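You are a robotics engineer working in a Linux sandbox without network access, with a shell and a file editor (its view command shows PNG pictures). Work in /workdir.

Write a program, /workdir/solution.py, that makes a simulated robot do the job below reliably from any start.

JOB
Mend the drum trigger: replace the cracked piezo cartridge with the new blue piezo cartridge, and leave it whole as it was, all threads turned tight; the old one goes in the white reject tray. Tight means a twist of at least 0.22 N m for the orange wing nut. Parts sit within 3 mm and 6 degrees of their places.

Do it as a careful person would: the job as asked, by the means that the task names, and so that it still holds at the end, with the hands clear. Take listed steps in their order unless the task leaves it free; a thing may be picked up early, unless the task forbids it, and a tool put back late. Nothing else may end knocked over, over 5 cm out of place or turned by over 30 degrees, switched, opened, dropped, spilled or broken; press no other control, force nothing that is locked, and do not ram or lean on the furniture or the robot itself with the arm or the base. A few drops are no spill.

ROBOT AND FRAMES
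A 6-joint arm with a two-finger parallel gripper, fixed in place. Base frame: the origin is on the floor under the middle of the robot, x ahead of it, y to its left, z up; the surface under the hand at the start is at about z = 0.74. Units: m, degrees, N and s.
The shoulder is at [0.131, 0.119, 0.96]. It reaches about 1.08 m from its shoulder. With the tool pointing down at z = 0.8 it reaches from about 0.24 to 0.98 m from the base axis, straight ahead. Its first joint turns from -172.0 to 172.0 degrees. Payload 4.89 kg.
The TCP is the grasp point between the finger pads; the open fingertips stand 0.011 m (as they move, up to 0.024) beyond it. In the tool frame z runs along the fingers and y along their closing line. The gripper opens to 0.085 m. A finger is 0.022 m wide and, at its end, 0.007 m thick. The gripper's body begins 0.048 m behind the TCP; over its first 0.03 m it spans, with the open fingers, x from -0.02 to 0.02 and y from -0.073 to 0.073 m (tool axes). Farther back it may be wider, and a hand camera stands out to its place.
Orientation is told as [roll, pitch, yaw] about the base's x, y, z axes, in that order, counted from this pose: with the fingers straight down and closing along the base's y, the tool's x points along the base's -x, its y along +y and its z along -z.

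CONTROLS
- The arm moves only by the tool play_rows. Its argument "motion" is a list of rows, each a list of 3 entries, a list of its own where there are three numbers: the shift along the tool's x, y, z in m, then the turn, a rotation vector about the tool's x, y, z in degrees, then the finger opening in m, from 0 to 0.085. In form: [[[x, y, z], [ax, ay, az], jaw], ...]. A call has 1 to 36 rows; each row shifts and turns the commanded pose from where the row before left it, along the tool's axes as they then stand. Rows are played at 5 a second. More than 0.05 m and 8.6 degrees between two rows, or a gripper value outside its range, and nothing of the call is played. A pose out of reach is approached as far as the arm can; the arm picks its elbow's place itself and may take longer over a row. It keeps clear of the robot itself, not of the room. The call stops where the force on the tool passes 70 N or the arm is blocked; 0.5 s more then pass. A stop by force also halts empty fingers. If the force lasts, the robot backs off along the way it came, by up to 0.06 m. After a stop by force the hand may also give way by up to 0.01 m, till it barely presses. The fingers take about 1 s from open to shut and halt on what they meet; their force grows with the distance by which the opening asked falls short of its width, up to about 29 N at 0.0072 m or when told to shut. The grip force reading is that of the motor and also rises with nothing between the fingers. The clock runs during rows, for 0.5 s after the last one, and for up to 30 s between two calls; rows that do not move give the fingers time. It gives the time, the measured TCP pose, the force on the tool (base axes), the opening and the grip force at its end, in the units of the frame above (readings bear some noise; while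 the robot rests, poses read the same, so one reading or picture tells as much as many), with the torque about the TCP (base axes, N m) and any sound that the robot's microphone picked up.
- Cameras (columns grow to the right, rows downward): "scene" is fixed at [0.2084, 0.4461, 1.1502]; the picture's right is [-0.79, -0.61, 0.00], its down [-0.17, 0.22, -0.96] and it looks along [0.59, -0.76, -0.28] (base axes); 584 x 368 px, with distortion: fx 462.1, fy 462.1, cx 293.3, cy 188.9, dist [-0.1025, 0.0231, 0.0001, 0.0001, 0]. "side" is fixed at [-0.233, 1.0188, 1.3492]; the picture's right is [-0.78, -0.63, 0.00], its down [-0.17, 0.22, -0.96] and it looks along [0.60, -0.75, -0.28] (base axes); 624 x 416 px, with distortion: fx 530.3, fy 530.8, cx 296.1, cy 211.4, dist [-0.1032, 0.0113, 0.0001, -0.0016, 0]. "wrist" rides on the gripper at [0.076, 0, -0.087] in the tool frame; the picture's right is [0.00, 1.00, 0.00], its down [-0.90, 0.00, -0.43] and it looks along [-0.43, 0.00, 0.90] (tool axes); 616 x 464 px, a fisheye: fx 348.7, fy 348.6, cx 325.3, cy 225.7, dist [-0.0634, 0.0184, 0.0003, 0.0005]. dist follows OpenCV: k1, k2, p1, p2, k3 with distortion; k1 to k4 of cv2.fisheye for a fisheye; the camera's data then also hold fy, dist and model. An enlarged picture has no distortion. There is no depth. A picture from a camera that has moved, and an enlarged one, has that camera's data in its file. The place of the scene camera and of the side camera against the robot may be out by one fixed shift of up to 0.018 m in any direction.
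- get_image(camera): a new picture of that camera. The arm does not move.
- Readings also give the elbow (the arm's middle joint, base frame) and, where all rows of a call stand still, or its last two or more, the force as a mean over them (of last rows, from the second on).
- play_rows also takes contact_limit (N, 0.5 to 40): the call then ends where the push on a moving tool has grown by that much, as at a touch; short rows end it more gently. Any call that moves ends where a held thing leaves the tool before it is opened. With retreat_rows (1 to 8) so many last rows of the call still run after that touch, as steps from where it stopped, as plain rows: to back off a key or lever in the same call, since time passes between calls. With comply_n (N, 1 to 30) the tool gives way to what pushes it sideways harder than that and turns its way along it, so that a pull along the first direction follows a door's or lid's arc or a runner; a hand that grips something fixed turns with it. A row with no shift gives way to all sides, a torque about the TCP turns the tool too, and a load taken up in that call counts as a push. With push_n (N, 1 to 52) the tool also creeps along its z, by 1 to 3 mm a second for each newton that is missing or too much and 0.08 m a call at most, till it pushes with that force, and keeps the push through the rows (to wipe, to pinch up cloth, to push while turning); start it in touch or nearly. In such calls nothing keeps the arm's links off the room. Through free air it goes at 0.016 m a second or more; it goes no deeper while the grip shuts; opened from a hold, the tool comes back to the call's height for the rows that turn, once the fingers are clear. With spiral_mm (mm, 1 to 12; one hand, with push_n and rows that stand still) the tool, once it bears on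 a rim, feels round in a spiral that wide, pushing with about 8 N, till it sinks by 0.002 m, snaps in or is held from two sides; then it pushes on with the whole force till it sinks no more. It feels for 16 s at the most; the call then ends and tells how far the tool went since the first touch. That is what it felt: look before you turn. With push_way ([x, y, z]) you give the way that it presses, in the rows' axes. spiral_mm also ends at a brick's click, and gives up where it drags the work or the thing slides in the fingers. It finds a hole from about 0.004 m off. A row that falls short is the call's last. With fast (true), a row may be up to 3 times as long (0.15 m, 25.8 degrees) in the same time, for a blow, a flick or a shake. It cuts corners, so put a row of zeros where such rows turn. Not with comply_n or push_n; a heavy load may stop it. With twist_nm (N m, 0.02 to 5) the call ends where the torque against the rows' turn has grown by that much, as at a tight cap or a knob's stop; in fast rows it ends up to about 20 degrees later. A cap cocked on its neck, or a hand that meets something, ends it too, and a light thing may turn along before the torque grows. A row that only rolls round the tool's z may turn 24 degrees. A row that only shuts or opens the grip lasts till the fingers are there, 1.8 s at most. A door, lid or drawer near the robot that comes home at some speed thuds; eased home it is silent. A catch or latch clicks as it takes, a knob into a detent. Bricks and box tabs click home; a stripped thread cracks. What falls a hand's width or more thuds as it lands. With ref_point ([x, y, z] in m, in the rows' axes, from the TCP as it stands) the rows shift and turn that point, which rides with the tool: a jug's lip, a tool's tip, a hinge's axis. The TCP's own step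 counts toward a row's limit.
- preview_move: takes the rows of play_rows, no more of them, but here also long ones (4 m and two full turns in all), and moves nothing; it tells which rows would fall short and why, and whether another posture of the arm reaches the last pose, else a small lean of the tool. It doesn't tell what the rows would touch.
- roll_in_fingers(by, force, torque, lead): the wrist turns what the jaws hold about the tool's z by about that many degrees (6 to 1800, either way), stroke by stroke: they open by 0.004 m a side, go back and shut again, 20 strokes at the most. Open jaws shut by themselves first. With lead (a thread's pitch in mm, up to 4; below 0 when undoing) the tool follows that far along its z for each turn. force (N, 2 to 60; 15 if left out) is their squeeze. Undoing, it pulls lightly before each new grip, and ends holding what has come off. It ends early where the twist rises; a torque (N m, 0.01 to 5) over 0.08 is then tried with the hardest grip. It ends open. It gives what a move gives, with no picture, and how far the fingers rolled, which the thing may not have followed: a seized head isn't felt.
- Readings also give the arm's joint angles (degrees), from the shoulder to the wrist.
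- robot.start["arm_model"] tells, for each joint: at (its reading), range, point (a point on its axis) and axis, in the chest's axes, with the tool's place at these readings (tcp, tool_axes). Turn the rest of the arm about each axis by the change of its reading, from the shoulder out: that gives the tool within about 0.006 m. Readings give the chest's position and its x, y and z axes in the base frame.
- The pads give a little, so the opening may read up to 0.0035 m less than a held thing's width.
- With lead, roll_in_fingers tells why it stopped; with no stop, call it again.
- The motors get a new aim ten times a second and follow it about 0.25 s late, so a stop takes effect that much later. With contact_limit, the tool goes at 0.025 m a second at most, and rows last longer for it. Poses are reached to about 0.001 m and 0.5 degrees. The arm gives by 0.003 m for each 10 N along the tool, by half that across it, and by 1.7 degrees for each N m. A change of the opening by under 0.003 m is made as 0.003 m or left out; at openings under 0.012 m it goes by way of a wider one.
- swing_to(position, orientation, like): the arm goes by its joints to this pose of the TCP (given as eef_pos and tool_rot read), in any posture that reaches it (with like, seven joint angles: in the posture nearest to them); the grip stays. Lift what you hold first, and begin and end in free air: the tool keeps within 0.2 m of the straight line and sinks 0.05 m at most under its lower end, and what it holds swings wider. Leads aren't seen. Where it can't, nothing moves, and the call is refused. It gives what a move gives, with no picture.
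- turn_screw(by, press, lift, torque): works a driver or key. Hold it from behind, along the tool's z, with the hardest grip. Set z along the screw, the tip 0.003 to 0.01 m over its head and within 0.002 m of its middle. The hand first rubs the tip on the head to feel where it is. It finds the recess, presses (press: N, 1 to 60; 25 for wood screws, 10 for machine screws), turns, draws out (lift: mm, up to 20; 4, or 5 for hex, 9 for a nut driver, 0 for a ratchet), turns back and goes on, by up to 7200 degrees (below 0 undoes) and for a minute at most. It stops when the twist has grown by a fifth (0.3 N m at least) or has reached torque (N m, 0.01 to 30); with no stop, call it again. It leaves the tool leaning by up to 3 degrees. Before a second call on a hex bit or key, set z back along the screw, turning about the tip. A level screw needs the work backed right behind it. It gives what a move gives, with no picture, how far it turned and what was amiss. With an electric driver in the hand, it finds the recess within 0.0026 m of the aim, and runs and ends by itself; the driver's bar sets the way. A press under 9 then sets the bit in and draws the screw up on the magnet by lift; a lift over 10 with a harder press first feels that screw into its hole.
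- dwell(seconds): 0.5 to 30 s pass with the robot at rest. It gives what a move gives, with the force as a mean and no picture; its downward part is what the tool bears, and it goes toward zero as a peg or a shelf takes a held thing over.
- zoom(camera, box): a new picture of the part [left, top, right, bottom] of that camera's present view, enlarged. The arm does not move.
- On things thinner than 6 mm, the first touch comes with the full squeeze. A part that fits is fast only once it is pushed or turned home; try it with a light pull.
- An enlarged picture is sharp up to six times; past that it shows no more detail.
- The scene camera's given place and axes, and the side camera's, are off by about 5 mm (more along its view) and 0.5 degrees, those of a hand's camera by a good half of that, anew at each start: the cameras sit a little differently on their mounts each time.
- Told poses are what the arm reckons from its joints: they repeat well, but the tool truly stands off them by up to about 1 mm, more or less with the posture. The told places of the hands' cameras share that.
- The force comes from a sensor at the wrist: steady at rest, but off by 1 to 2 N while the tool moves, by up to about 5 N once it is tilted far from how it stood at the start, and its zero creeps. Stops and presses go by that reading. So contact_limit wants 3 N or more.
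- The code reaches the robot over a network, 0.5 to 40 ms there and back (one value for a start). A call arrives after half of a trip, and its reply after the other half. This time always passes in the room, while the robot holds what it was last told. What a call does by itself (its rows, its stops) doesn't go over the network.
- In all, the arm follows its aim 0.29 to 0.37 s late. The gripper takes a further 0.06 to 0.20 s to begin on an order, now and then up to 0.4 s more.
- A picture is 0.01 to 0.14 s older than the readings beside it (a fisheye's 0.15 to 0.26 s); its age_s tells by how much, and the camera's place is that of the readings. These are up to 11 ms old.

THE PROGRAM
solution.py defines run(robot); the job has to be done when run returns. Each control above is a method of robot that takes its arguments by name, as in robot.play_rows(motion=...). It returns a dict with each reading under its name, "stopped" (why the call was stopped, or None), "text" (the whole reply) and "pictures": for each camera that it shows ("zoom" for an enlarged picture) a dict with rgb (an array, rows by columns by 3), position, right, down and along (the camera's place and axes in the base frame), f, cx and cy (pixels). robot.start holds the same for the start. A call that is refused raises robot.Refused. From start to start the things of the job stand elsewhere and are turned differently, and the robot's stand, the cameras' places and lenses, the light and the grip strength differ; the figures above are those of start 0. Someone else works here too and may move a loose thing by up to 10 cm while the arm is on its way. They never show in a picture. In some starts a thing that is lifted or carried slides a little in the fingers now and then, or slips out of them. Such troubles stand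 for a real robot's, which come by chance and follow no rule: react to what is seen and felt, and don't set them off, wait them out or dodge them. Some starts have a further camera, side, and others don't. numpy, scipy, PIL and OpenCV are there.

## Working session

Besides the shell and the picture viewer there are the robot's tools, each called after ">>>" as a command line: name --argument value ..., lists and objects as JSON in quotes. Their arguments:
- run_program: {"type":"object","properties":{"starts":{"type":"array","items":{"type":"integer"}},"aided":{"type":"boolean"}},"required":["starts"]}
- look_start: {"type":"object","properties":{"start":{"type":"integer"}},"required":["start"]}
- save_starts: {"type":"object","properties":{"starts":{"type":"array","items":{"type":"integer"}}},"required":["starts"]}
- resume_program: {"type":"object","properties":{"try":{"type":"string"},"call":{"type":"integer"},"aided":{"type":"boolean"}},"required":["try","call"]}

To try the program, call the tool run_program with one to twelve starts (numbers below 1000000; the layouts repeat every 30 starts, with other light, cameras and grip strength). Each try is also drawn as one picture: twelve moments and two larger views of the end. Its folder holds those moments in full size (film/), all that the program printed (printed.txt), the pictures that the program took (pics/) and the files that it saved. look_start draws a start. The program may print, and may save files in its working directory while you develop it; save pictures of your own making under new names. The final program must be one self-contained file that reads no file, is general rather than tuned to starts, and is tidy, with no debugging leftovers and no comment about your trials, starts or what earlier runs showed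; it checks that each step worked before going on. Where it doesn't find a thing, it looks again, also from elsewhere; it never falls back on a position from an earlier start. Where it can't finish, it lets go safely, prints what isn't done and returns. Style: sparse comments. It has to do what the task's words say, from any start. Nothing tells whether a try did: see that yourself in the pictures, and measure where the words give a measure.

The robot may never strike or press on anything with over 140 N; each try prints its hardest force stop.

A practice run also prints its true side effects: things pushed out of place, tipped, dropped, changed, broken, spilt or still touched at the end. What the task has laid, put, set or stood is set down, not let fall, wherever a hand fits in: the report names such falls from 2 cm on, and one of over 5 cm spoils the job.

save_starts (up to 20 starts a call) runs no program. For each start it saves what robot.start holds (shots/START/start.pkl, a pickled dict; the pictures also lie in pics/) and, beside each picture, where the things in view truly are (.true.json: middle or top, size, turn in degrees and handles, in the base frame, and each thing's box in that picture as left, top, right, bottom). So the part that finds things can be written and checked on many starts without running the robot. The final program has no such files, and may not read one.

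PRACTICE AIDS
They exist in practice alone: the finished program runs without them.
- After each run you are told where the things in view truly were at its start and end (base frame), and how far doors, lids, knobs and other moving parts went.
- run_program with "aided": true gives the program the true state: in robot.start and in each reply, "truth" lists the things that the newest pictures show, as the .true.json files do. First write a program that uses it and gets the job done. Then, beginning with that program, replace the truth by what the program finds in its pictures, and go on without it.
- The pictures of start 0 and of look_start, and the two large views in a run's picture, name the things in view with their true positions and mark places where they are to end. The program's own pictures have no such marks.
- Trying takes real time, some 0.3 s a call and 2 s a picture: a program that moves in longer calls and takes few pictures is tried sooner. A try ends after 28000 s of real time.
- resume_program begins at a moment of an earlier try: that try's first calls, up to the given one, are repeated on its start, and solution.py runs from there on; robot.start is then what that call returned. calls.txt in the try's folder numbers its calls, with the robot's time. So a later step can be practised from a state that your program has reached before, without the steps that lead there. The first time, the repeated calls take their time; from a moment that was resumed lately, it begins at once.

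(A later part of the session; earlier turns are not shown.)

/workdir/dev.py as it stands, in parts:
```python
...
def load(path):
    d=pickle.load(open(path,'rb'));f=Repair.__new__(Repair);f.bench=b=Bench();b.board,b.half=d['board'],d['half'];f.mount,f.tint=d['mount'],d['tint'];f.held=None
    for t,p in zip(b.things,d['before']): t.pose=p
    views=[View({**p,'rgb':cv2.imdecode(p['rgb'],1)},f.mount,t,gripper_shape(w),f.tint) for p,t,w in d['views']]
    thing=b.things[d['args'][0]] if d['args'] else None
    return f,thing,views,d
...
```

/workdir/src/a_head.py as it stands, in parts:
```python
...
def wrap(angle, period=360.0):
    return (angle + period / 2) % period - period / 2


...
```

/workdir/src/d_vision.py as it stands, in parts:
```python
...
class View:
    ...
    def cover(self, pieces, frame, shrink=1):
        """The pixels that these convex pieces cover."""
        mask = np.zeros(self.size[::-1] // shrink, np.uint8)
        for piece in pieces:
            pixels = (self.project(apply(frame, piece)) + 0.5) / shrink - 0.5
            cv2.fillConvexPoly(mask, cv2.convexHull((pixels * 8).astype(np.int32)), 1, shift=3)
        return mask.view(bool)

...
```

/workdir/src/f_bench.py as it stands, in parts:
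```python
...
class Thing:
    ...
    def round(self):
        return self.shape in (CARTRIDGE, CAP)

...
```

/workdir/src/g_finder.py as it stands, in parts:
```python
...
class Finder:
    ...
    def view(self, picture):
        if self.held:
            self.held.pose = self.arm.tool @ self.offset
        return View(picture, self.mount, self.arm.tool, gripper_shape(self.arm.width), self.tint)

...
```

```bash
cd /workdir && cat src/h_handler.py src/i_job.py hooks.py dev.py rp.py build.sh
```

```text
# ---------------------------------------------------------------- handling parts

PITCH = 1 * MM
SWING_OPENING = 48 * MM
WANTED_TWIST = 0.42
LEAST_TWIST = 0.28


class Handler(Finder):
    """Grips, carries, seats and turns the parts."""

    def close_on(self, part, grasp):
        arm, relative = self.arm, inverse(part.pose) @ grasp.tool
        self.travel(backed(grasp.tool, APPROACH))
        arm.set_jaw(grasp.opening)
        self.expect(part)
        arm.go(backed(part.pose @ relative, APPROACH))
        if arm.move(part.pose @ relative, step=4 * MM, rest=2, contact_limit=5):
            part.lose()
            raise Setback("the fingers met something on their way down")
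        self.expect(part)
        if length((part.pose @ relative - arm.tool)[:2, 3]) > 0.5 * MM:
            arm.settle(part.pose @ relative, contact_limit=8)
        arm.set_jaw(0)
        if not -4.5 * MM < arm.width - grasp.width < 4 * MM:
            part.lose()
            raise Setback("the fingers did not close on it")

    def take(self, part):
        """Counts the gripped part as held, and notes how it sits in the fingers."""
        self.confirm(part)
        self.held, self.offset = part, inverse(self.arm.tool) @ part.pose
        self.arm.load_width = self.arm.width

    def check_grip(self):
        """Measures how far the held part has slid or swung in the fingers."""
        part, tool = self.held, self.arm.tool
        view = self.zoom(apply(tool @ self.offset, part.shape.corners), 9 * MM)
        for swing in (0.05, 6):
            prior = belief([0.1, swing, 0.7], [0.1, 0.3, 3], tool[:3, :3])
            starts = [shifted(part.pose, -UP * slide * MM) for slide in (0, 3, 6, 9)]
            fit = max((fit_edges(part.shape, start, [view], (), (start, prior)) for start in starts),
                      key=lambda fit: fit.tally)
            if fit.support > 0.55:
                self.offset, part.pose = inverse(tool) @ fit.pose, fit.pose
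                return

    def release(self, opening=16 * MM):
        """Opens the fingers and draws them clear."""
        arm = self.arm
        if self.held:
            self.held.pose = arm.tool @ self.offset
        self.held = arm.load_width = None
        if arm.jaw < arm.width - 1 * MM:
            arm.set_jaw(min(arm.width + opening, WIDEST))
        arm.move(backed(arm.aim, APPROACH), step=5 * MM, rest=2, contact_limit=12)

    def resting_pose(self, tool, spot, relief):
        """The tool's pose with the held part standing over spot; None if the hand is in the way."""
        tool = shifted(tool, [*(spot - (tool @ self.offset)[:2, 3]), 0])
        tool = shifted(tool, UP * relief.overlap(tool @ self.offset, self.held.shape.body))
        gap = max(relief.hand_overlap(tool, hand_points(self.arm.width + wider)) for wider in (0, 16 * MM))
        tool = shifted(tool, UP * max(gap, 0))
        return tool if gap < (6 * MM if length(lean_of(tool)) > 10 else 0.5 * MM) and self.arm.reaches(tool) else None

    def set_down(self, goal):
        part, arm, wanted = self.held, self.arm, goal @ self.offset
        self.travel(goal)
        arm.move(shifted(goal, -UP * 5 * MM), step=3 * MM, contact_limit=4)
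        if arm.tool[2, 3] > goal[2, 3] + 10 * MM:
            raise Setback("something lies where it was to be set down")
        self.release()
        part.pose = at_height(part.pose, wanted[2, 3])
        if tilt_of(wanted) > 2 or not self.confirm(part):
            part.lose()

    def put_aside(self):
        """Sets the held part down on a bare spot of the board, as upright as the hand can."""
        bench, part = self.bench, self.held
        relief = Relief(bench, 2 * MM, [part])
        room, options = relief.room(), []
        part.pose = self.arm.tool @ self.offset
        for quarter in range(4):
            yaw = wrap(heading(bench.base.pose[:3, 0]) + 90 * quarter)
            turning = abs(yaw - wrist_yaw(self.arm.aim)) / 1500 + 0.1 * (quarter % 2) + 0.2 * (abs(yaw) > 110)
            for rank, tool in enumerate(righting_leans(self.offset, yaw)):
                options += [(cost + turning + 0.25 * rank, tool, spot)
                            for cost, spot in free_spots(bench, part, tool @ self.offset, room, relief)]
        for _, tool, spot in sorted(options, key=lambda option: option[0]):
            goal = self.resting_pose(tool, spot, relief)
            if goal is not None:
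                return self.set_down(goal)
        raise Setback("there is no room to set it down")

    def seating_pose(self, part):
        """The tool's pose with the held part in its seat."""
        bench = self.bench
        seat = bench.base.pose @ part.seat
        if part is bench.cap:
            seat[:2, 3] = (seat[:2, 3] + bench.new.pose[:2, 3]) / 2
        if part.shape is NUT:
            seat = shifted(seat, UP * THREAD_START)
        spin = heading((tool_pose((0, 0, 0), 0) @ self.offset)[:3, 0])
        seat = seat @ level((0, 0, 0), spin if part.round or part.shape is NUT else 0)
        tools = [seat @ level((0, 0, 0), yaw) @ inverse(self.offset) for yaw in (0, 180)]
        return min(tools, key=lambda tool: abs(wrist_yaw(tool) - wrist_yaw(self.arm.aim)) + 3 * abs(wrist_yaw(tool)))

    def seat(self, part):
        """Lowers the held part into its seat, feeling for it where it catches."""
        arm = self.arm
        for _ in range(3):
            self.travel(self.seating_pose(part))
            if not self.confirm(self.bench.base):
                raise Setback("the trigger is not where it was")
            self.check_grip()
            goal = self.seating_pose(part)
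            entry = Relief(self.bench, 2 * MM, [part]).overlap(goal @ self.offset, part.shape.body)
            arm.settle(shifted(goal, UP * (entry + 3 * MM)), contact_limit=5)
            arm.move(at_height(arm.aim, goal[2, 3] - 3 * MM), step=2.5 * MM, contact_limit=4)
            if arm.tool[2, 3] > goal[2, 3] + 2 * MM:
                arm.play([(arm.aim, 0)] * 3, push_n=6, spiral_mm=3)
            if arm.tool[2, 3] < goal[2, 3] + 2 * MM:
                self.release()
                part.pose = level(apply(goal, self.offset[:3, 3]), heading(part.pose[:3, 0]))
                return
        raise Setback("it does not go into its seat")

    def regrip(self, nut, sense):
        """Grips the nut's hub where the wrist has most room to turn on; returns the degrees that it has."""
        arm, middle = self.arm, middle_yaw(nut.place)
        start = middle - sense * 70 + wrap(heading(nut.pose[:3, 0]) - middle + sense * 70, 180)
        arm.set_jaw(SWING_OPENING)
        place = nut.place + UP * (finger_reach(NUT.size[1]) - nut.depth)
        arm.go(tool_pose(place, wrist_yaw(arm.aim)))
        arm.roll(start - wrist_yaw(arm.aim))
        arm.set_jaw(0)
        if not 11 * MM < arm.width < 24 * MM:
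            nut.lose()
            raise Setback("the fingers did not close on its hub")
        return min(180, WRIST_RANGE - sense * (start - middle))

    def turn_nut(self, nut, degrees, **options):
        """Turns the gripped nut and follows its thread; returns why it stopped early, or None."""
        arm, seat = self.arm, (self.bench.base.pose @ nut.seat)[2, 3]
        before = wrist_yaw(arm.tool)
        rise = np.clip(nut.place[2] + degrees / 360 * PITCH, seat, seat + THREAD_START + PITCH) - nut.place[2]
        stop = arm.roll(degrees, rise, **options)
        turned = wrist_yaw(arm.tool) - before
        nut.pose = level(nut.pose[:3, 3] + UP * rise * turned / degrees, heading(nut.pose[:3, 0]) + turned)
        return stop

    def turn_off(self, nut):
        """Undoes the gripped nut until a light pull lifts it."""
        nut.tight = False
        seat = (self.bench.base.pose @ nut.seat)[2, 3]
        least = max(2, 2 * (seat + THREAD_START + PITCH - nut.place[2]) / PITCH)
        for stroke in range(1, 30):
            self.turn_nut(nut, self.regrip(nut, 1))
            if stroke > least - 0.5:
                self.confirm(nut)
                offset = inverse(self.arm.tool) @ nut.pose
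                if not self.arm.move(shifted(self.arm.aim, UP * 4 * MM), step=2 * MM, contact_limit=3):
                    self.held, self.offset, self.arm.load_width = nut, offset, self.arm.width
                    return
        raise Setback("it does not come off its stud")

    def turn_home(self, nut):
        """Runs the gripped nut down its thread and tightens it; returns the twist that it holds."""
        arm, seat = self.arm, (self.bench.base.pose @ nut.seat)[2, 3]
        arm.set_jaw(SWING_OPENING)
        zero, twists = arm.twist(), [0.0]
        for stroke in range(30):
            room = self.regrip(nut, -1)
            end = wrist_yaw(arm.aim) - room
            if stroke < 2 and nut.place[2] > seat + THREAD_START / 2:
                arm.go(shifted(arm.aim, -UP * 1 * MM))
            while (room := wrist_yaw(arm.aim) - end) > 4:
                if twists[-1] < 0.12:
                    pace = 22.6 if nut.place[2] > seat + 1.5 * PITCH else 12
                    stop = self.turn_nut(nut, -room, pace=pace, twist_nm=0.22)
                    if not stop and arm.state["wrist_torque"][2] - zero < 0.1:
                        break
                else:
                    self.turn_nut(nut, -np.clip((WANTED_TWIST - twists[-1]) * 100, 6, 15), pace=5)
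                twists.append(arm.twist() - zero)
                stalled = len(twists) > 3 and LEAST_TWIST < twists[-1] < twists[-4] + 0.03
                if twists[-1] > WANTED_TWIST or stalled or len(twists) > 40:
                    return max(twists)
            if twists[-1] > 0.12:
                nut.pose = nut.pose @ level((0, 0, 0), 20)
        return max(twists)


# ---------------------------------------------------------------- the job

class Repair(Handler):
    """Works toward the mended trigger from whatever state the bench is in."""

    def get_bearings(self):
        bench = self.bench
        self.find_board()
        self.feel_board()
        self.find_base()
        for part in bench.parts:
            if part is not bench.new:
                part.pose = bench.base.pose @ part.seat
        self.calibrate()
        self.hover(*next(self.lookouts()))
        self.find_board()

    def take_stock(self):
        """Checks the trigger from close by and the loose things from above, and finds what has gone astray."""
        bench = self.bench
        self.hover(bench.base.place, 0.11, 90 if wrist_yaw(self.arm.aim) > 0 else -90)
        if not self.confirm(bench.base):
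            self.find_base()
        top = [part for part in bench.parts if bench.seated(part) and part.shape is not NUT][-1:]
        if top and not self.confirm(top[0]):
            self.inspect(top[0], top[0].place, 0.2)
        self.hover(*next(self.lookouts()))
        view = self.glance()
        for thing in bench.known(bench.base):
            if not bench.seated(thing) and bench.purity(view, thing) < 0.4:
                thing.lose()
        for thing in bench.things:
            if thing.pose is None:
                self.search(thing, view)

    def next_step(self):
        bench = self.bench
        astray = [part for part in bench.parts if bench.in_the_way(part)]
        if astray:
            return self.remove, max(astray, key=lambda part: part.place[2])
        missing = [part for part in bench.stack if not bench.seated(part)]
        if missing and missing[0].shape is not NUT:
            covering = [part for part in bench.stack[bench.stack.index(missing[0]):] if bench.seated(part)]
            if covering:
                return self.remove, covering[-1]
        if bench.old.pose is not None and not bench.discarded():
            if bench.tray.pose is not None or bench.seated(bench.old):
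                return self.remove, bench.old
        for part in bench.stack:
            if part in missing:
                return self.install, part
            if part.shape is NUT and not part.tight:
                return self.tighten, part
        return None if bench.discarded() else (self.remove, bench.old)

    def grip(self, part):
        """Closes the fingers on the part and returns the grasp; or makes room for that and returns None."""
        if part.pose is None:
            raise Setback("it is not in sight")
        grasp = choose_grasp(part, Relief(self.bench, 2 * MM, [part]), self.arm.reaches)
        if grasp:
            self.close_on(part, grasp)
        else:
            self.make_room(part)
        return grasp

    def make_room(self, part):
        bench = self.bench
        for other in sorted(bench.known(part, bench.base, bench.tray), key=lambda other: length(other.place - part.place)):
            pile = [other]
            if bench.seated(other):
                pile = [above for above in bench.parts[bench.parts.index(other):] if bench.seated(above)]
            if part not in pile and choose_grasp(part, Relief(bench, 2 * MM, [part, *pile]), self.arm.reaches):
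                self.busy.append(part)
                if pile[-1] not in self.busy:
                    return self.remove(pile[-1])
        raise Setback("the fingers find no room round it")

    def remove(self, part):
        """Takes a part to the tray if it is the cracked one, or else to a bare spot of the board."""
        bench = self.bench
        on_stud = part.shape is NUT and bench.seated(part)
        if not self.grip(part):
            return
        if on_stud:
            self.turn_off(part)
        else:
            self.take(part)
        if part is bench.old and bench.tray.pose is not None:
            self.discard()
        else:
            self.put_aside()

    def discard(self):
        bench, tray = self.bench, self.bench.tray
        for _ in range(3):
            relief = Relief(bench, 2 * MM, [self.held])
            yaws = sorted(wrap(heading(tray.pose[:3, 0]) + np.arange(4) * 90),
                          key=lambda yaw: abs(yaw - wrist_yaw(self.arm.aim)))
            goals = (self.resting_pose(tool_pose((0, 0, 0), yaw), tray.place[:2], relief) for yaw in yaws)
            goal = next((goal for goal in goals if goal is not None), None)
            if goal is None:
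                raise Setback("the hand cannot get into the tray")
            self.travel(shifted(goal, UP * 0.04))
            if self.confirm(tray):
                return self.set_down(goal)
            if not self.search(tray, self.glance()):
                break
        raise Setback("the tray is not where it was")

    def install(self, part):
        grasp = self.grip(part)
        if not grasp:
            return
        self.take(part)
        if not grasp.square:
            return self.put_aside()
        self.seat(part)
        self.expect(part)

    def tighten(self, nut):
        if not self.grip(nut):
            return
        twist = self.turn_home(nut)
        self.release()
        if not self.inspect(nut, nut.place) or not self.bench.seated(nut):
            raise Setback("it has left its stud")
        if twist < LEAST_TWIST or nut.place[2] > (self.bench.base.pose @ nut.seat)[2, 3] + 2 * MM:
            self.remove(nut)
            raise Setback("it did not run down its thread")
        nut.tight = True

    def free_hand(self):
        """After a setback, sets down whatever is held and draws the fingers clear."""
        arm = self.arm
        for _ in range(3):
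            try:
                if self.held and arm.width > arm.load_width - 4 * MM:
                    self.put_aside()
                else:
                    break
                return
            except (Setback, self.robot.Refused):
                continue
        part, arm.load_width = self.held, None
        if part and arm.width > 5 * MM:
            arm.move(at_height(arm.aim, self.bench.z), step=3 * MM, contact_limit=4)
        self.release()
        if part:
            part.lose()

    def attempt(self, step, *parts):
        self.busy = []
        try:
            step(*parts)
            return True
        except (Setback, self.robot.Refused) as trouble:
            print("Setback in", step.__name__, *(part.name for part in parts), "-", trouble)
            if isinstance(trouble, Slipped):
                self.forget_held()
            self.free_hand()
            return False

    def forget_held(self):
        part = self.held
        part.pose = self.arm.tool @ self.offset
        self.held = self.arm.load_width = None
        part.lose()

    def undone(self):
        bench = self.bench
        left = [f"the {part.name} is not in its seat" for part in bench.stack if not bench.seated(part)]
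        left += [f"the {nut.name} is not tight" for nut in bench.nuts if bench.seated(nut) and not nut.tight]
        return left + ["the cracked cartridge is not in the tray"] * (not bench.discarded())

    def work(self):
        if not any(self.attempt(self.get_bearings) for _ in range(3)):
            return
        tries = Counter()
        while tries.total() < 60 and max(tries.values(), default=0) < 9:
            if not self.attempt(self.take_stock):
                tries["stock"] += 1
                continue
            step = self.next_step()
            if step is None:
                return
            tries[step] += 1
            self.attempt(*step)


def run(robot):
    repair = Repair(robot)
    repair.work()
    left = repair.undone()
    print("Not done: " + "; ".join(left) if left else "The trigger is mended and the cracked cartridge is in the tray.")


# ===== development hooks (not part of the final program)
import pickle, time, copy, traceback
LOG = open('log.txt', 'w'); T0 = time.time(); JOB = []; DEPTH = [0]; NSAVE = [0]; TRUTH = {}
def log(*a): print('%5.0f|%4.0f' % (JOB[0].arm.state['time'] if JOB else 0, time.time() - T0), ' ' * DEPTH[0], *a, file=LOG, flush=True)
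def ps(f): return 'None' if f is None else '[%.1f %.1f %.1f] t%.1f y%.1f' % (*f[:3, 3] * 1000, tilt_of(f), heading(f[:3, 0]))
def short(a):
    if isinstance(a, Thing): return a.name.split()[0] if a.shape in (NUT, CARTRIDGE) else a.name.split()[-1]
    if isinstance(a, Grasp): return 'grasp(yaw%.0f lean%.0f w%.1f o%.0f sq%d)' % (wrist_yaw(a.tool), length(lean_of(a.tool)), a.width * 1e3, a.opening * 1e3, a.square)
    if isinstance(a, np.ndarray): return ps(a) if a.shape == (4, 4) else str((a * 1000).round().astype(int))
    if isinstance(a, (float, np.floating)): return '%.2f' % a
    return '' if isinstance(a, View) else str(a)
FITS = []; VIEWS = []
_fit = fit_edges
def fit_edges(*a, **k):
    r = _fit(*a, **k); FITS.append(r); return r
_pur = Bench.purity; PUR = []
def purity(s, v, t):
    r = _pur(s, v, t); PUR.append(round(float(r), 2)); return r
Bench.purity = purity
_view = Finder.view
def view(s, p):
    v = _view(s, p); VIEWS.append((p, v.tool, s.arm.width)); return v
Finder.view = view
def trace(cls, name, enter=False, save=False):
    f = getattr(cls, name)
    def g(s, *a, **k):
        if enter: log(name, *map(short, a))
        DEPTH[0] += 1; n, m, v = len(FITS), len(PUR), len(VIEWS); before = copy.copy([t.pose for t in s.bench.things])
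        try: r = f(s, *a, **k)
        except Exception as e:
            DEPTH[0] -= 1; log('!!', name, repr(e)[:150]); raise
        DEPTH[0] -= 1; x = []
        if save:
            NSAVE[0] += 1; x += ['#%d' % NSAVE[0]]
            pickle.dump(dict(name=name, args=[s.bench.things.index(q) if isinstance(q, Thing) else q for q in a], before=before, after=[t.pose for t in s.bench.things], board=s.bench.board, half=s.bench.half, mount=s.mount, tint=s.tint, result=r, time=s.arm.state['time'],
                views=[({**p, 'rgb': cv2.imencode('.jpg', p['rgb'], [1, 97])[1]}, t, w) for p, t, w in VIEWS[v:]]), open('v%03d.pkl' % NSAVE[0], 'wb'))
            if len(FITS) > n: x += ['sup %.2f' % max(FITS[n:], key=lambda q: q.tally).support]
            x += PUR[m:]
            t = a[0] if a and isinstance(a[0], Thing) else s.held
            if t: x += [ps(t.pose)]
        if name in ('take', 'check_grip'): x += ['offset', ps(s.offset)]
        if name == 'calibrate': x += [ps(s.bench.base.pose), (difference(s.mount, np.eye(4)) * np.r_[[57.3] * 3, [1e3] * 3]).round(2)]
        if name in ('find_board', 'feel_board'): x += [ps(s.bench.board), s.bench.half.round(3), np.round(s.tint, 2)]
        if not enter or r is not None: log('>', name, *map(short, a), '=', short(r) if r is not None else '', *x)
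        if DEPTH[0] == 0: del VIEWS[:], FITS[:]
        return r
    g.__name__ = name; setattr(cls, name, g)
for n in ('confirm', 'inspect', 'check_grip', 'calibrate'): trace(Repair, n, save=True)
for n in ('find_board', 'feel_board', 'take'): trace(Repair, n)
for n in ('search', 'remove', 'install', 'tighten', 'close_on', 'set_down', 'seat', 'turn_off', 'turn_home', 'make_room', 'free_hand', 'take_stock'): trace(Repair, n, enter=True)
_play = Arm.play
def play(s, w, **k):
    try: r = _play(s, w, **k)
    finally:
        st = s.state
        if st['stopped'] or 'push_n' in k or 'out of reach' in st['text']:
            ex = [l[:170] for l in st['text'].split('\n') if l != st['stopped'] and l.split(':')[0] not in ('mean force','time','eef_pos','tool_rot','force','wrist_torque','width','grip_force','joint angles','elbow','chest position','chest axes',"joints allow a turn about the tool's z of")]
            log('  stop', k, (st['stopped'] or '')[:40], 'at', np.round(np.multiply(st['eef_pos'], 1e3), 1), st['tool_rot'][2], 'goal', (w[-1][0][:3, 3] * 1e3).round(1), 'F', st['force'], 'Tz', st['wrist_torque'][2], 'w', st['width'], *ex)
    return r
Arm.play = play
_tw = Arm.twist
def twist(s):
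    r = _tw(s); log('  twist %.2f yaw %.0f z %.1f w %.1f' % (r, s.state['tool_rot'][2], s.state['eef_pos'][2] * 1e3, s.width * 1e3)); return r
Arm.twist = twist
_init = Finder.__init__
def init(s, robot):
    _init(s, robot); JOB.append(s)
Finder.__init__ = init
_run = run
def run(robot):
    try: _run(robot)
    except SystemExit: pass
    except Exception: log(traceback.format_exc()); print('CRASH', traceback.format_exc()[-600:])
    for t in JOB[0].bench.things: log('END', short(t), ps(t.pose), t.tight)
import glob,pickle,time
exec(''.join(open(f).read() for f in sorted(glob.glob('/workdir/src/[a-z]_*.py'))))
np.set_printoptions(precision=2,suppress=True,linewidth=160)
def draw(view,items,others=(),reach=0.5e-3,scale=1):
    im=cv2.resize(view.lens['rgb'][...,::-1].copy(),None,fx=scale,fy=scale,interpolation=cv2.INTER_CUBIC)
    for i,(sh,fr) in enumerate(items):
        p,t,n=visible_edges(view,sh,fr,list(others)+items[:i]+items[i+1:]);o=edge_offsets(view,p,t,n,reach)
        for uv,oo in zip(view.project(p),o):
            cv2.circle(im,tuple(int(c) for c in ((uv+.5)*scale-.5)*16),16,(0,255,0) if abs(oo)<.2e-3 else (255,0,0) if abs(oo)<.4e-3 else (255,0,255),-1,cv2.LINE_AA,4)
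    return im
def sheet(ims,cols,out,cw=None):
    if cw: ims=[cv2.resize(a,(cw,a.shape[0]*cw//a.shape[1]),interpolation=cv2.INTER_AREA) for a in ims]
    W=max(a.shape[1] for a in ims);rows=[]
    for i in range(0,len(ims),cols):
        r=ims[i:i+cols];H=max(a.shape[0] for a in r)
        rows.append(np.hstack([np.pad(a,((0,H-a.shape[0]),(0,W-a.shape[1]),(0,0))) for a in r]+[np.zeros((H,W,3),np.uint8)]*(cols-len(r))))
    cv2.imwrite(out,np.vstack(rows))
def ps(f): return '%s tilt %.1f yaw %.1f'%((f[:3,3]*1000).round(1),tilt_of(f),heading(f[:3,0]))
class FakeArm: pass
def load(path):
    d=pickle.load(open(path,'rb'));f=Repair.__new__(Repair);f.bench=b=Bench();b.board,b.half=d['board'],d['half'];f.mount,f.tint=d['mount'],d['tint'];f.held=None
    for t,p in zip(b.things,d['before']): t.pose=p
    views=[View({**p,'rgb':cv2.imdecode(p['rgb'],1)},f.mount,t,gripper_shape(w),f.tint) for p,t,w in d['views']]
    thing=b.things[d['args'][0]] if d['args'] else None
    return f,thing,views,d
def votepic(f,view,thing):
    v=f.bench.votes(view,thing);im=view.lens['rgb'][...,::-1].astype(np.float32)*.6
    im[...,1]+=100*v.clip(0);im[...,2]+=60*(-v).clip(0);return im.clip(0,255).astype(np.uint8)
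def replay(path,show=True):
    f,thing,views,d=load(path);t=time.time();ims=[]
    if d['name']=='inspect':
        thing.pose=None;r=f.recognise(thing,views,d['args'][1],(d['args'][2:] or [.5])[0])
    elif d['name']=='confirm':
        f.zoom=lambda *a:views[0];r=f.confirm(thing)
    else: r=None;thing=thing or f.bench.base
    p=thing.pose if thing.pose is not None else LAST[-1].pose if LAST else None
    sup=max(LAST,key=lambda q:q.tally) if LAST else None
    print(path,d['name'],thing.name,r,'was',d['result'],ps(p) if p is not None else None,'sup %.2f tally %d'%sup[1:] if sup else '',PUR,'%.1fs'%(time.time()-t));del LAST[:],PUR[:]
    if show:
        for v in views: ims.append(draw(v,[(thing.shape,p)] if p is not None else [],f.bench.placed(thing)))
        for v in views: ims.append(votepic(f,v,thing))
    return ims
LAST=[];PUR=[];_fe=fit_edges;_pu=Bench.purity
def fit_edges(*a,**k):
    r=_fe(*a,**k);LAST.append(r);return r
def _p(s,v,t):
    r=_pu(s,v,t);PUR.append(round(float(r),2));return r
Bench.purity=_p
import sys
exec(open('/workdir/dev.py').read())
# rp.py run n n n ... : replays saved looks and draws them
ims=[]
for a in sys.argv[1:]:
    if not a.isdigit(): run_dir=a;continue
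    ims+=replay(f'runs/{run_dir}/v{int(a):03d}.pkl')
sheet(ims,6 if len(ims)>4 else len(ims),'v/m.png',320 if len(ims)>4 else 460)
#!/bin/bash
cd /workdir; cat src/[a-z]_*.py > solution.py
if [ "$1" != final ]; then cat hooks.py "$@" >> solution.py; fi
python3 -m py_compile solution.py && wc -l solution.py
```

```bash
cd /workdir && ls runs && cut -c1-210 runs/013_start0/log.txt | tail -120
```

```text
002_start0
003_start0
004_start0
005_start0
006_start0
007_start0
008_start1
008_start2
009_start3
009_start4
009_start5
009_start6
009_start7
009_start8
010_start0
011_start0
012_start0
013_start0
  722| 560    > inspect new [ 605 -114  757] 0.20 = True #58 sup 0.99 0.96 0.99 0.99 [605.1 -113.9 757.2] t0.0 y-168.1
  722| 560   > search new  = True
  722| 560   search cap 
  733| 568    > inspect cap [ 785 -101  757] 0.50 = False #59 sup 0.99 0.66 0.73 0.66 None
  742| 575    > inspect cap [765 -90 785] 0.20 = True #60 sup 1.00 0.73 0.9 0.81 [764.5 -89.8 784.4] t0.0 y90.0
  742| 575   > search cap  = True
  742| 575  remove cracked
  742| 576   make_room cracked
  742| 577    remove cap
  742| 577     close_on cap grasp(yaw-15 lean0 w43.9 o64 sq1)
  748| 580      > confirm cap = False #61 sup 1.00 0.4 [764.7 -89.7 784.4] t0.0 y90.3
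  748| 580     !! close_on Setback('the cushion cap is not where it was')
  748| 580    !! remove Setback('the cushion cap is not where it was')
  748| 580   !! make_room Setback('the cushion cap is not where it was')
  748| 580  !! remove Setback('the cushion cap is not where it was')
  748| 580  free_hand
  750| 581  take_stock
  755| 585   > confirm base = True #62 sup 0.78 0.97 [764.5 -89.7 748.7] t0.0 y90.2
  759| 587   search new 
  769| 595    > inspect new [ 605 -114  757] 0.20 = True #63 sup 0.99 0.97 0.99 0.99 [605.0 -113.8 757.2] t0.0 y23.6
  769| 595   > search new  = True
  769| 595   search cap 
  779| 602    > inspect cap [ 785 -101  757] 0.50 = False #64 sup 0.99 0.69 0.74 0.66 None
  788| 609    > inspect cap [765 -90 785] 0.20 = True #65 sup 1.00 0.75 0.89 0.73 [764.5 -89.7 784.6] t0.0 y90.3
  788| 609   > search cap  = True
  788| 609  remove cracked
  788| 610   make_room cracked
  788| 611    remove cap
  788| 611     close_on cap grasp(yaw-15 lean0 w43.9 o64 sq1)
  794| 614      > confirm cap = False #66 sup 1.00 0.4 [764.4 -89.6 784.6] t0.0 y90.3
  794| 614     !! close_on Setback('the cushion cap is not where it was')
  794| 614    !! remove Setback('the cushion cap is not where it was')
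  794| 614   !! make_room Setback('the cushion cap is not where it was')
  794| 614  !! remove Setback('the cushion cap is not where it was')
  794| 614  free_hand
  797| 615  take_stock
  802| 619   > confirm base = True #67 sup 0.80 0.97 [764.8 -89.8 748.8] t0.0 y90.2
  806| 621   search new 
  816| 629    > inspect new [ 605 -114  757] 0.20 = True #68 sup 0.99 0.97 0.99 0.98 [605.0 -113.6 757.2] t0.0 y-88.5
  816| 629   > search new  = True
  816| 629   search cap 
  826| 637    > inspect cap [ 786 -101  757] 0.50 = False #69 sup 1.00 0.67 0.77 0.53 None
  835| 644    > inspect cap [764 -90 785] 0.20 = True #70 sup 0.99 0.79 0.9 0.72 [764.5 -89.8 784.4] t0.0 y89.9
  835| 644   > search cap  = True
  835| 644  remove cracked
  835| 645   make_room cracked
  835| 646    remove cap
  835| 646     close_on cap grasp(yaw-15 lean0 w43.9 o64 sq1)
  841| 649      > confirm cap = False #71 sup 1.00 0.4 [764.8 -89.7 784.4] t0.0 y90.1
  841| 649     !! close_on Setback('the cushion cap is not where it was')
  841| 649    !! remove Setback('the cushion cap is not where it was')
  841| 649   !! make_room Setback('the cushion cap is not where it was')
  841| 649  !! remove Setback('the cushion cap is not where it was')
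  841| 649  free_hand
  844| 650  take_stock
  848| 653   > confirm base = True #72 sup 0.78 0.97 [764.5 -89.8 748.8] t0.0 y90.2
  852| 656   search new 
  862| 664    > inspect new [ 605 -114  757] 0.20 = True #73 sup 0.99 0.96 0.99 0.99 [605.1 -113.7 757.2] t0.0 y148.1
  862| 664   > search new  = True
  862| 664   search cap 
  872| 672    > inspect cap [786 -99 757] 0.50 = False #74 sup 0.96 0.69 0.74 0.63 None
  881| 680    > inspect cap [765 -90 785] 0.20 = True #75 sup 0.98 0.74 0.9 0.71 [764.7 -89.7 784.5] t0.0 y90.4
  881| 680   > search cap  = True
  881| 680  remove cracked
  881| 680   make_room cracked
  881| 681    remove cap
  881| 681     close_on cap grasp(yaw-15 lean0 w43.9 o64 sq1)
  887| 684      > confirm cap = False #76 sup 1.00 0.4 [764.7 -89.5 784.5] t0.0 y90.3
  887| 684     !! close_on Setback('the cushion cap is not where it was')
  887| 684    !! remove Setback('the cushion cap is not where it was')
  887| 684   !! make_room Setback('the cushion cap is not where it was')
  887| 684  !! remove Setback('the cushion cap is not where it was')
  887| 684  free_hand
  890| 686  take_stock
  895| 689   > confirm base = True #77 sup 0.78 0.97 [764.6 -89.7 748.8] t0.0 y90.2
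  899| 692   search new 
  909| 700    > inspect new [ 605 -114  757] 0.20 = True #78 sup 0.99 0.97 0.99 1.0 [605.0 -113.7 757.2] t0.0 y158.6
  909| 700   > search new  = True
  909| 700   search cap 
  919| 708    > inspect cap [786 -99 757] 0.50 = False #79 sup 1.00 0.65 0.75 0.62 None
  928| 716    > inspect cap [765 -90 785] 0.20 = True #80 sup 1.00 0.77 0.9 0.75 [764.6 -89.7 784.4] t0.0 y90.6
  928| 716   > search cap  = True
  928| 716  remove cracked
  928| 717   make_room cracked
  928| 718    remove cap
  928| 718     close_on cap grasp(yaw-15 lean0 w43.9 o64 sq1)
  934| 720      > confirm cap = False #81 sup 1.00 0.4 [764.5 -89.7 784.4] t0.0 y90.6
  934| 720     !! close_on Setback('the cushion cap is not where it was')
  934| 720    !! remove Setback('the cushion cap is not where it was')
  934| 720   !! make_room Setback('the cushion cap is not where it was')
  934| 720  !! remove Setback('the cushion cap is not where it was')
  934| 720  free_hand
  937| 722  take_stock
  941| 724   > confirm base = True #82 sup 0.79 0.97 [764.7 -89.8 748.8] t0.1 y90.2
  945| 727   search new 
  955| 735    > inspect new [ 605 -114  757] 0.20 = True #83 sup 0.99 0.97 0.99 0.99 [605.1 -113.7 757.2] t0.0 y126.1
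  955| 735   > search new  = True
  955| 735   search cap 
  966| 744    > inspect cap [786 -99 757] 0.50 = False #84 sup 1.00 0.61 0.77 0.61 None
  975| 751    > inspect cap [765 -90 785] 0.20 = True #85 sup 0.99 0.76 0.9 0.74 [764.6 -89.8 784.3] t0.0 y89.9
  975| 751   > search cap  = True
  975| 751  remove cracked
  975| 751   make_room cracked
  975| 752    remove cap
  975| 752     close_on cap grasp(yaw-15 lean0 w43.9 o64 sq1)
  981| 755      > confirm cap = False #86 sup 1.00 0.39 [764.7 -89.6 784.3] t0.0 y90.2
  981| 755     !! close_on Setback('the cushion cap is not where it was')
  981| 755    !! remove Setback('the cushion cap is not where it was')
  981| 755   !! make_room Setback('the cushion cap is not where it was')
  981| 755  !! remove Setback('the cushion cap is not where it was')
  981| 755  free_hand
  984| 756  END base [764.7 -89.8 748.8] t0.1 y90.2 False
  984| 756  END tray [795.0 -314.6 759.7] t0.0 y89.5 False
  984| 756  END cracked [760.3 -86.2 780.8] t170.7 y-93.6 False
  984| 756  END new [605.1 -113.7 757.2] t0.0 y126.1 False
  984| 756  END cap None False
  984| 756  END plate [694.2 128.0 752.9] t0.0 y90.2 False
  984| 756  END pad [674.9 -91.4 755.9] t0.3 y90.0 False
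  984| 756  END first [764.2 59.5 757.7] t0.0 y87.9 False
  984| 756  END second [703.4 -231.6 757.7] t0.4 y89.9 False
```

```bash
cd /workdir && cut -c1-200 runs/013_start0/log.txt | head -130; python3 rp.py 013_start0 38 39 61 59
```

```text
    2|   4  > find_board =  [733.0 -90.0 749.0] t0.0 y0.0 [0.151 0.352] [0.94 1.   1.01]
   11|  10     stop {'contact_limit': 3.5} stopped in row 14: the force on the tool at [673.5  81.2 772.6] 0.1 goal [673.5  81.5 742.9] F [0.1, 0.0, 1.1] Tz 0.0 w 0.0
   13|  11  > feel_board =  [733.0 -90.0 748.7] t0.0 y0.0 [0.151 0.352] [0.94 1.   1.01]
   13|  11  search base
   27|  23   > inspect base [740 -90 757] 0.50 = True #1 sup 0.12 1.0 1.0 1.0 [765.5 -89.0 748.7] t0.0 y90.2
   27|  23  > search base = True
   40|  33  > calibrate =  #2 [765.0 -89.8 748.7] t0.0 y90.3 [-0.02 -0.13 -0.12  0.04 -0.96  4.1 ]
   45|  37  > find_board =  [734.5 -91.5 748.7] t0.0 y90.0 [0.348 0.15 ] [0.94 1.   1.01]
   45|  37  take_stock
   49|  39   > confirm base = False #3 sup 0.80 0.6 [765.1 -89.8 748.7] t0.0 y90.3
   49|  39   search base
   62|  49    > inspect base [740 -90 757] 0.50 = True #4 sup 0.27 1.0 1.0 1.0 [765.1 -89.9 748.7] t0.0 y90.2
   62|  49   > search base = True
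   62|  50   > confirm pad = True #5 sup 0.77 0.78 [765.0 -89.7 808.7] t0.0 y90.5
   66|  53   search tray 
   76|  60    > inspect tray [ 798 -321  757] 0.50 = True #6 sup 0.73 0.98 0.98 0.98 [795.0 -314.6 759.7] t0.0 y89.5
   76|  60   > search tray  = True
   76|  60   search new 
   94|  72    > inspect new [ 611 -108  757] 0.50 = True #7 sup 0.99 0.99 0.99 0.98 [605.0 -113.7 757.2] t0.0 y35.4
   94|  72   > search new  = True
   94|  72  remove second
   94|  72   close_on second grasp(yaw90 lean0 w16.0 o36 sq1)
   98|  75    > confirm second = True #8 sup 0.99 0.96 [765.7 -161.3 824.7] t0.0 y90.3
  103|  78    > confirm second = True #9 sup 1.00 0.95 [765.6 -161.1 824.7] t0.0 y90.3
  110|  82   turn_off second
  227| 180    > confirm second = True #10 sup 0.90 0.97 [765.0 -161.9 831.7] t0.0 y90.4
  228| 181   set_down [704.3 -231.5 774.0] t179.9 y-89.8
  235| 186      stop {'contact_limit': 4} stopped in row 6: the force on the tool  at [ 703.4 -231.8  774.5] 90.0 goal [ 704.3 -231.5  769. ] F [-0.2, 0.1, 0.8] Tz -0.02 w 0.016
  239| 189    > confirm second = True #11 sup 0.98 0.98 [703.4 -231.6 757.7] t0.4 y89.9
  239| 189  take_stock
  243| 192   > confirm base = False #12 sup 1.00 0.6 [764.8 -89.8 748.7] t0.0 y90.2
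  243| 192   search base
  257| 203    > inspect base [739 -91 757] 0.50 = True #13 sup 0.29 1.0 1.0 1.0 [765.0 -90.0 748.7] t0.0 y90.1
  257| 203   > search base = True
  257| 204   > confirm pad = True #14 sup 0.83 0.88 [764.8 -89.7 808.7] t0.0 y90.4
  261| 207   search new 
  271| 215    > inspect new [ 605 -114  757] 0.20 = True #15 sup 1.00 0.99 0.99 0.97 [605.1 -113.7 757.2] t0.0 y23.5
  271| 215   > search new  = True
  271| 215  remove first
  271| 215   close_on first grasp(yaw90 lean0 w16.0 o36 sq1)
  276| 218    > confirm first = True #16 sup 1.00 0.96 [764.5 -17.7 824.7] t0.0 y90.2
  280| 221    > confirm first = True #17 sup 1.00 0.95 [764.6 -17.5 824.7] t0.0 y90.2
  286| 224   turn_off first
  403| 323    > confirm first = True #18 sup 0.89 0.95 [764.4 -17.9 831.7] t0.0 y88.7
  405| 324   set_down [764.0 58.9 774.4] t179.7 y-89.9
  411| 329      stop {'contact_limit': 4} stopped in row 6: the force on the tool  at [763.6  59.1 775.5] 90.4 goal [764.   58.9 769.4] F [0.0, 0.0, 0.8] Tz 0.01 w 0.016
  415| 332    > confirm first = True #19 sup 0.93 0.97 [764.2 59.5 757.7] t0.0 y87.9
  415| 332  take_stock
  420| 335   > confirm base = False #20 sup 0.88 0.6 [764.7 -90.0 748.7] t0.0 y90.3
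  420| 335   search base
  434| 345    > inspect base [739 -90 757] 0.50 = True #21 sup 0.32 1.0 1.0 1.0 [764.7 -89.8 748.7] t0.0 y90.2
  434| 345   > search base = True
  434| 346   > confirm pad = True #22 sup 0.84 0.92 [764.6 -89.5 808.7] t0.0 y90.5
  438| 349   search new 
  448| 357    > inspect new [ 605 -114  757] 0.20 = True #23 sup 1.00 0.99 0.99 0.97 [605.1 -113.7 757.2] t0.0 y12.9
  448| 357   > search new  = True
  448| 357  remove pad
  448| 357   close_on pad grasp(yaw90 lean0 w36.0 o56 sq1)
  452| 360    > confirm pad = True #24 sup 0.97 0.97 [764.9 -89.9 808.7] t0.0 y90.2
  457| 363    > confirm pad = True #25 sup 0.89 0.98 [765.1 -89.4 808.7] t0.0 y90.2
  461| 366    > confirm pad = True #26 sup 0.78 0.98 [764.2 -89.8 808.7] t0.0 y90.0
  461| 366   > take pad =  offset [0.5 0.5 16.8] t179.7 y180.0
  461| 366   set_down [674.9 -90.9 772.7] t179.7 y-89.8
  469| 374      stop {'contact_limit': 4} stopped in row 6: the force on the tool  at [674.2 -90.5 772.7] 90.0 goal [674.9 -90.9 767.7] F [-0.2, -0.2, 0.1] Tz 0.02 w 0.0348
  473| 378    > confirm pad = True #27 sup 0.90 0.96 [674.9 -91.4 755.9] t0.3 y90.0
  473| 378  take_stock
  477| 380   > confirm base = True #28 sup 0.88 0.6 [764.7 -89.8 748.7] t0.0 y90.3
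  477| 381   > confirm plate = True #29 sup 0.98 1.0 [765.0 -89.7 797.7] t0.0 y90.1
  480| 383   search new 
  490| 391    > inspect new [ 605 -114  757] 0.20 = True #30 sup 0.99 0.97 0.99 0.98 [605.1 -113.7 757.2] t0.0 y35.3
  490| 391   > search new  = True
  490| 391  remove plate
  490| 391   close_on plate grasp(yaw90 lean0 w44.0 o64 sq1)
  499| 396    > confirm plate = True #31 sup 0.97 1.0 [764.9 -89.5 797.7] t0.0 y90.1
  503| 399    > confirm plate = True #32 sup 0.99 1.0 [765.1 -89.2 797.7] t0.0 y90.1
  509| 404    > confirm plate = True #33 sup 0.95 1.0 [765.7 -89.7 797.7] t0.0 y90.2
  509| 404   > take plate =  offset [0.9 -0.6 19.4] t179.9 y179.9
  509| 404   set_down [693.9 129.4 772.3] t180.0 y-89.7
  519| 412      stop {'contact_limit': 4} stopped in row 6: the force on the tool  at [693.8 129.  772.2] 90.1 goal [693.9 129.4 767.3] F [0.3, -0.3, 0.3] Tz 0.02 w 0.044
  523| 415    > confirm plate = True #34 sup 0.95 0.99 [694.2 128.0 752.9] t0.0 y90.2
  523| 415  take_stock
  528| 418   > confirm base = True #35 sup 0.73 0.95 [764.9 -89.9 748.7] t0.0 y90.2
  528| 419   > confirm cap = True #36 sup 1.00 0.9 [764.8 -89.8 783.7] t0.0 y89.2
  531| 421   search new 
  542| 430    > inspect new [ 605 -114  757] 0.20 = True #37 sup 0.98 0.97 0.99 0.99 [605.1 -113.6 757.2] t0.0 y1.1
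  542| 430   > search new  = True
  542| 430  remove cap
  542| 430   close_on cap grasp(yaw90 lean0 w44.0 o64 sq1)
  549| 434    > confirm cap = True #38 sup 1.00 0.62 [764.8 -89.5 783.7] t0.0 y87.7
  554| 436    > confirm cap = False #39 sup 1.00 0.17 [764.9 -89.4 783.7] t0.0 y87.0
  554| 436   !! close_on Setback('the cushion cap is not where it was')
  554| 436  !! remove Setback('the cushion cap is not where it was')
  554| 436  free_hand
  557| 438  take_stock
  560| 440   > confirm base = True #40 sup 0.72 0.97 [764.9 -89.7 748.7] t0.0 y90.3
  560| 441   > confirm cracked = False #41 sup 0.10 [764.9 -89.7 771.2] t0.0 y90.3
  568| 448   > inspect cracked [765 -90 771] 0.20 = True #42 sup 0.33 0.96 0.71 0.88 [760.3 -86.2 780.8] t170.7 y-93.6
  572| 450   search new 
  583| 458    > inspect new [ 605 -114  757] 0.20 = True #43 sup 0.99 0.97 0.99 0.99 [605.2 -113.6 757.2] t0.0 y35.7
  583| 458   > search new  = True
  583| 458   search cap 
  593| 466    > inspect cap [ 786 -100  757] 0.50 = False #44 sup 1.00 0.64 0.75 0.63 None
  602| 473    > inspect cap [765 -89 784] 0.20 = True #45 sup 1.00 0.76 0.9 0.72 [764.6 -89.7 784.8] t0.0 y89.9
  602| 473   > search cap  = True
  602| 473  remove cracked
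  602| 473   make_room cracked
  602| 475    remove cap
  602| 475     close_on cap grasp(yaw-15 lean0 w43.9 o64 sq1)
  608| 477      > confirm cap = False #46 sup 1.00 0.4 [764.4 -89.6 784.8] t0.0 y89.8
  608| 477     !! close_on Setback('the cushion cap is not where it was')
  608| 477    !! remove Setback('the cushion cap is not where it was')
  608| 477   !! make_room Setback('the cushion cap is not where it was')
  608| 477  !! remove Setback('the cushion cap is not where it was')
  608| 477  free_hand
  611| 478  take_stock
  615| 481   > confirm base = True #47 sup 0.78 0.97 [764.5 -89.7 748.7] t0.0 y90.2
  619| 484   search new 
  629| 492    > inspect new [ 605 -114  757] 0.20 = True #48 sup 1.00 0.97 0.99 0.99 [605.1 -113.6 757.2] t0.0 y113.6
  629| 492   > search new  = True
  629| 492   search cap 
  640| 500    > inspect cap [786 -99 757] 0.50 = False #49 sup 1.00 0.69 0.78 0.61 None
  648| 507    > inspect cap [764 -90 785] 0.20 = True #50 sup 0.99 0.75 0.9 0.72 [764.5 -89.9 784.4] t0.0 y90.5
  648| 507   > search cap  = True
  648| 507  remove cracked
  648| 507   make_room cracked
  648| 508    remove cap
  648| 508     close_on cap grasp(yaw-15 lean0 w43.9 o64 sq1)
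  654| 511      > confirm cap = False #51 sup 1.00 0.4 [764.8 -89.6 784.5] t0.0 y90.6
  654| 511     !! close_on Setback('the cushion cap is not where it was')
  654| 511    !! remove Setback('the cushion cap is not where it was')
runs/013_start0/v038.pkl confirm cushion cap True was True [764.8 -89.5 783.7] tilt 0.0 yaw 87.6 sup 1.00 tally 80 [0.78] 0.0s
runs/013_start0/v039.pkl confirm cushion cap False was False [764.9 -89.4 783.7] tilt 0.0 yaw 87.0 sup 1.00 tally 80 [0.35] 0.0s
runs/013_start0/v061.pkl confirm cushion cap False was False [764.7 -89.7 784.4] tilt 0.0 yaw 90.3 sup 1.00 tally 80 [0.41] 0.0s
runs/013_start0/v059.pkl inspect cushion cap True was False [764.7 -89.7 784.4] tilt 0.0 yaw 112.6 sup 1.00 tally 212 [0.74, 0.87, 0.64] 0.8s
```

View /workdir/v/m.png

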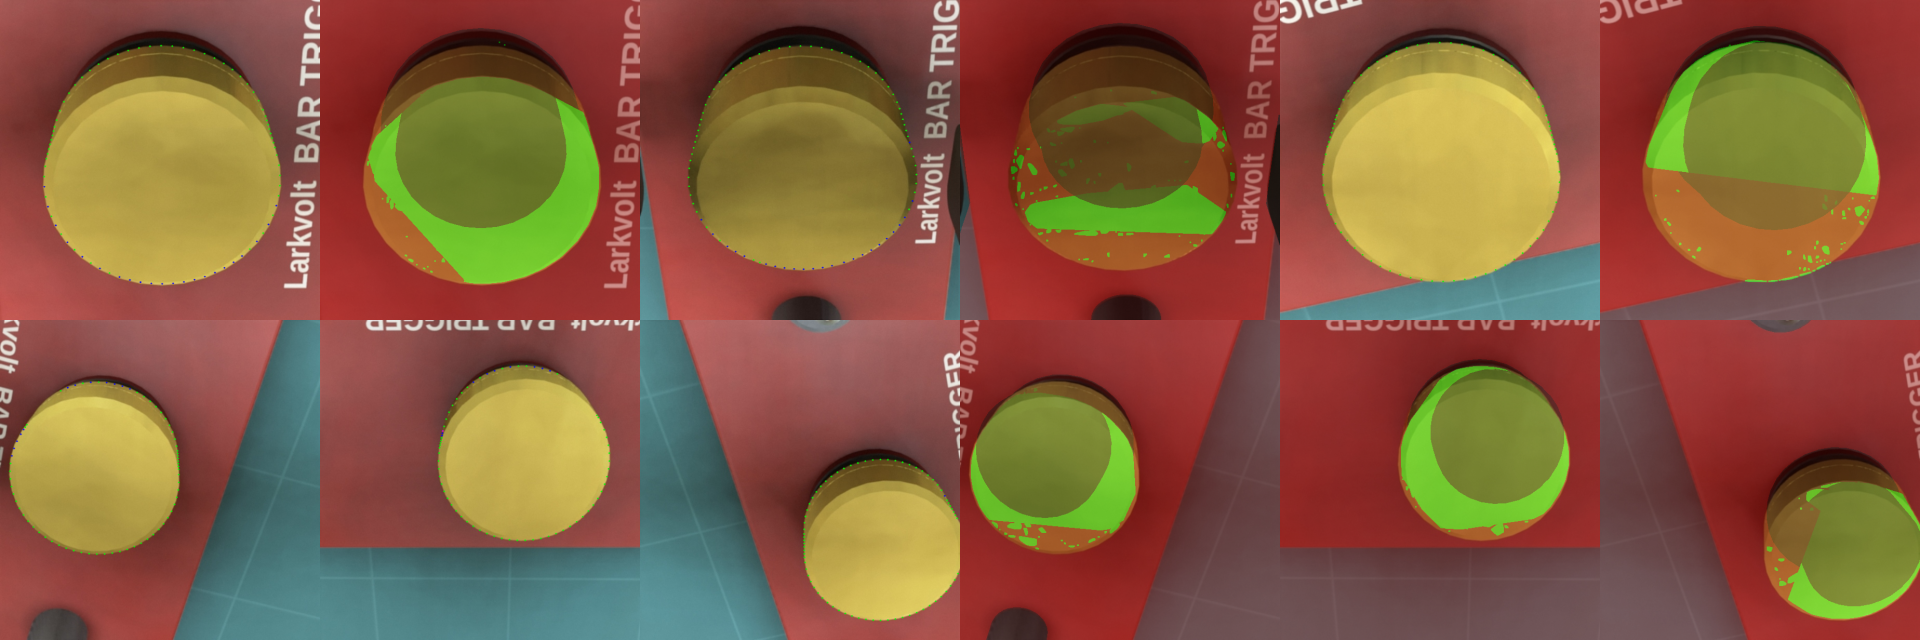

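```bash
cd /workdir && cat > /tmp/h.py <<'E'
exec(open('/workdir/dev.py').read())
import collections
H=collections.defaultdict(list)
for p in sorted(glob.glob('runs/013_start0/v*.pkl'))[:62]:
    f,thing,views,d=load(p)
    if thing is None: continue
    po=d['after'][d['args'][0]]
    if po is None: continue
    for v in views:
        m=v.cover(thing.shape.wires,po)&~v.blind
        m=cv2.erode(m.view(np.uint8),np.ones((9,9),np.uint8))>0
        hsv=cv2.cvtColor(v.rgb/255,cv2.COLOR_RGB2HSV)[m]
        H[thing.name].append(hsv[::7])
for k,v in H.items():
    v=np.vstack(v);print(k,len(v))
    if k in('trigger base',): v[:,0]=wrap(v[:,0])
    for i,n in enumerate('hsv'): print('   ',n,np.percentile(v[:,i],[1,5,25,50,75,95,99]).round(2))
E
python3 /tmp/h.py
```

```text
trigger base 198354
    h [-124.06 -102.94  -23.97    1.58    3.33   44.07   45.74]
    s [0.01 0.02 0.04 0.38 0.51 0.61 0.65]
    v [0.16 0.19 0.31 0.63 0.76 0.91 1.02]
rubber pad 60196
    h [  6.56   6.66 242.05 258.46 299.63 333.17 347.16]
    s [0.01 0.01 0.02 0.04 0.05 0.08 0.65]
    v [0.1  0.14 0.2  0.24 0.27 0.33 0.95]
reject tray 31585
    h [ 2.93  6.75 16.67 24.48 29.36 34.5  40.1 ]
    s [0.04 0.05 0.06 0.08 0.11 0.15 0.44]
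    v [0.52 0.58 0.72 0.81 0.89 0.97 0.99]
new cartridge 167409
    h [ 28.71  35.35  36.97  38.35 220.99 223.83 248.26]
    s [0.15 0.22 0.3  0.61 0.69 0.74 0.76]
    v [0.26 0.38 0.58 0.68 0.86 0.95 0.98]
second wing nut 24545
    h [16.02 17.61 19.67 20.73 21.71 24.69 36.41]
    s [0.08 0.27 0.66 0.72 0.78 0.88 0.95]
    v [0.14 0.25 0.4  0.64 0.78 0.91 0.98]
first wing nut 24788
    h [14.67 16.44 19.65 21.24 22.69 24.47 35.6 ]
    s [0.08 0.27 0.68 0.75 0.83 0.93 0.97]
    v [0.12 0.18 0.32 0.5  0.76 0.93 0.97]
strike plate 55069
    h [  2.6    3.46  20.39 258.88 348.66 353.83 356.16]
    s [0.01 0.02 0.03 0.04 0.05 0.09 0.12]
    v [0.38 0.48 0.63 0.82 0.97 1.06 1.06]
cushion cap 250217
    h [36.12 42.22 43.39 43.87 44.32 45.63 46.48]
    s [0.59 0.6  0.62 0.63 0.64 0.67 0.73]
    v [0.4  0.52 0.76 0.82 0.86 0.91 0.94]
cracked cartridge 35200
    h [39.39 42.96 43.56 44.19 44.84 45.69 46.37]
    s [0.58 0.59 0.6  0.62 0.63 0.64 0.71]
    v [0.5  0.75 0.83 0.87 0.91 0.96 0.98]
```

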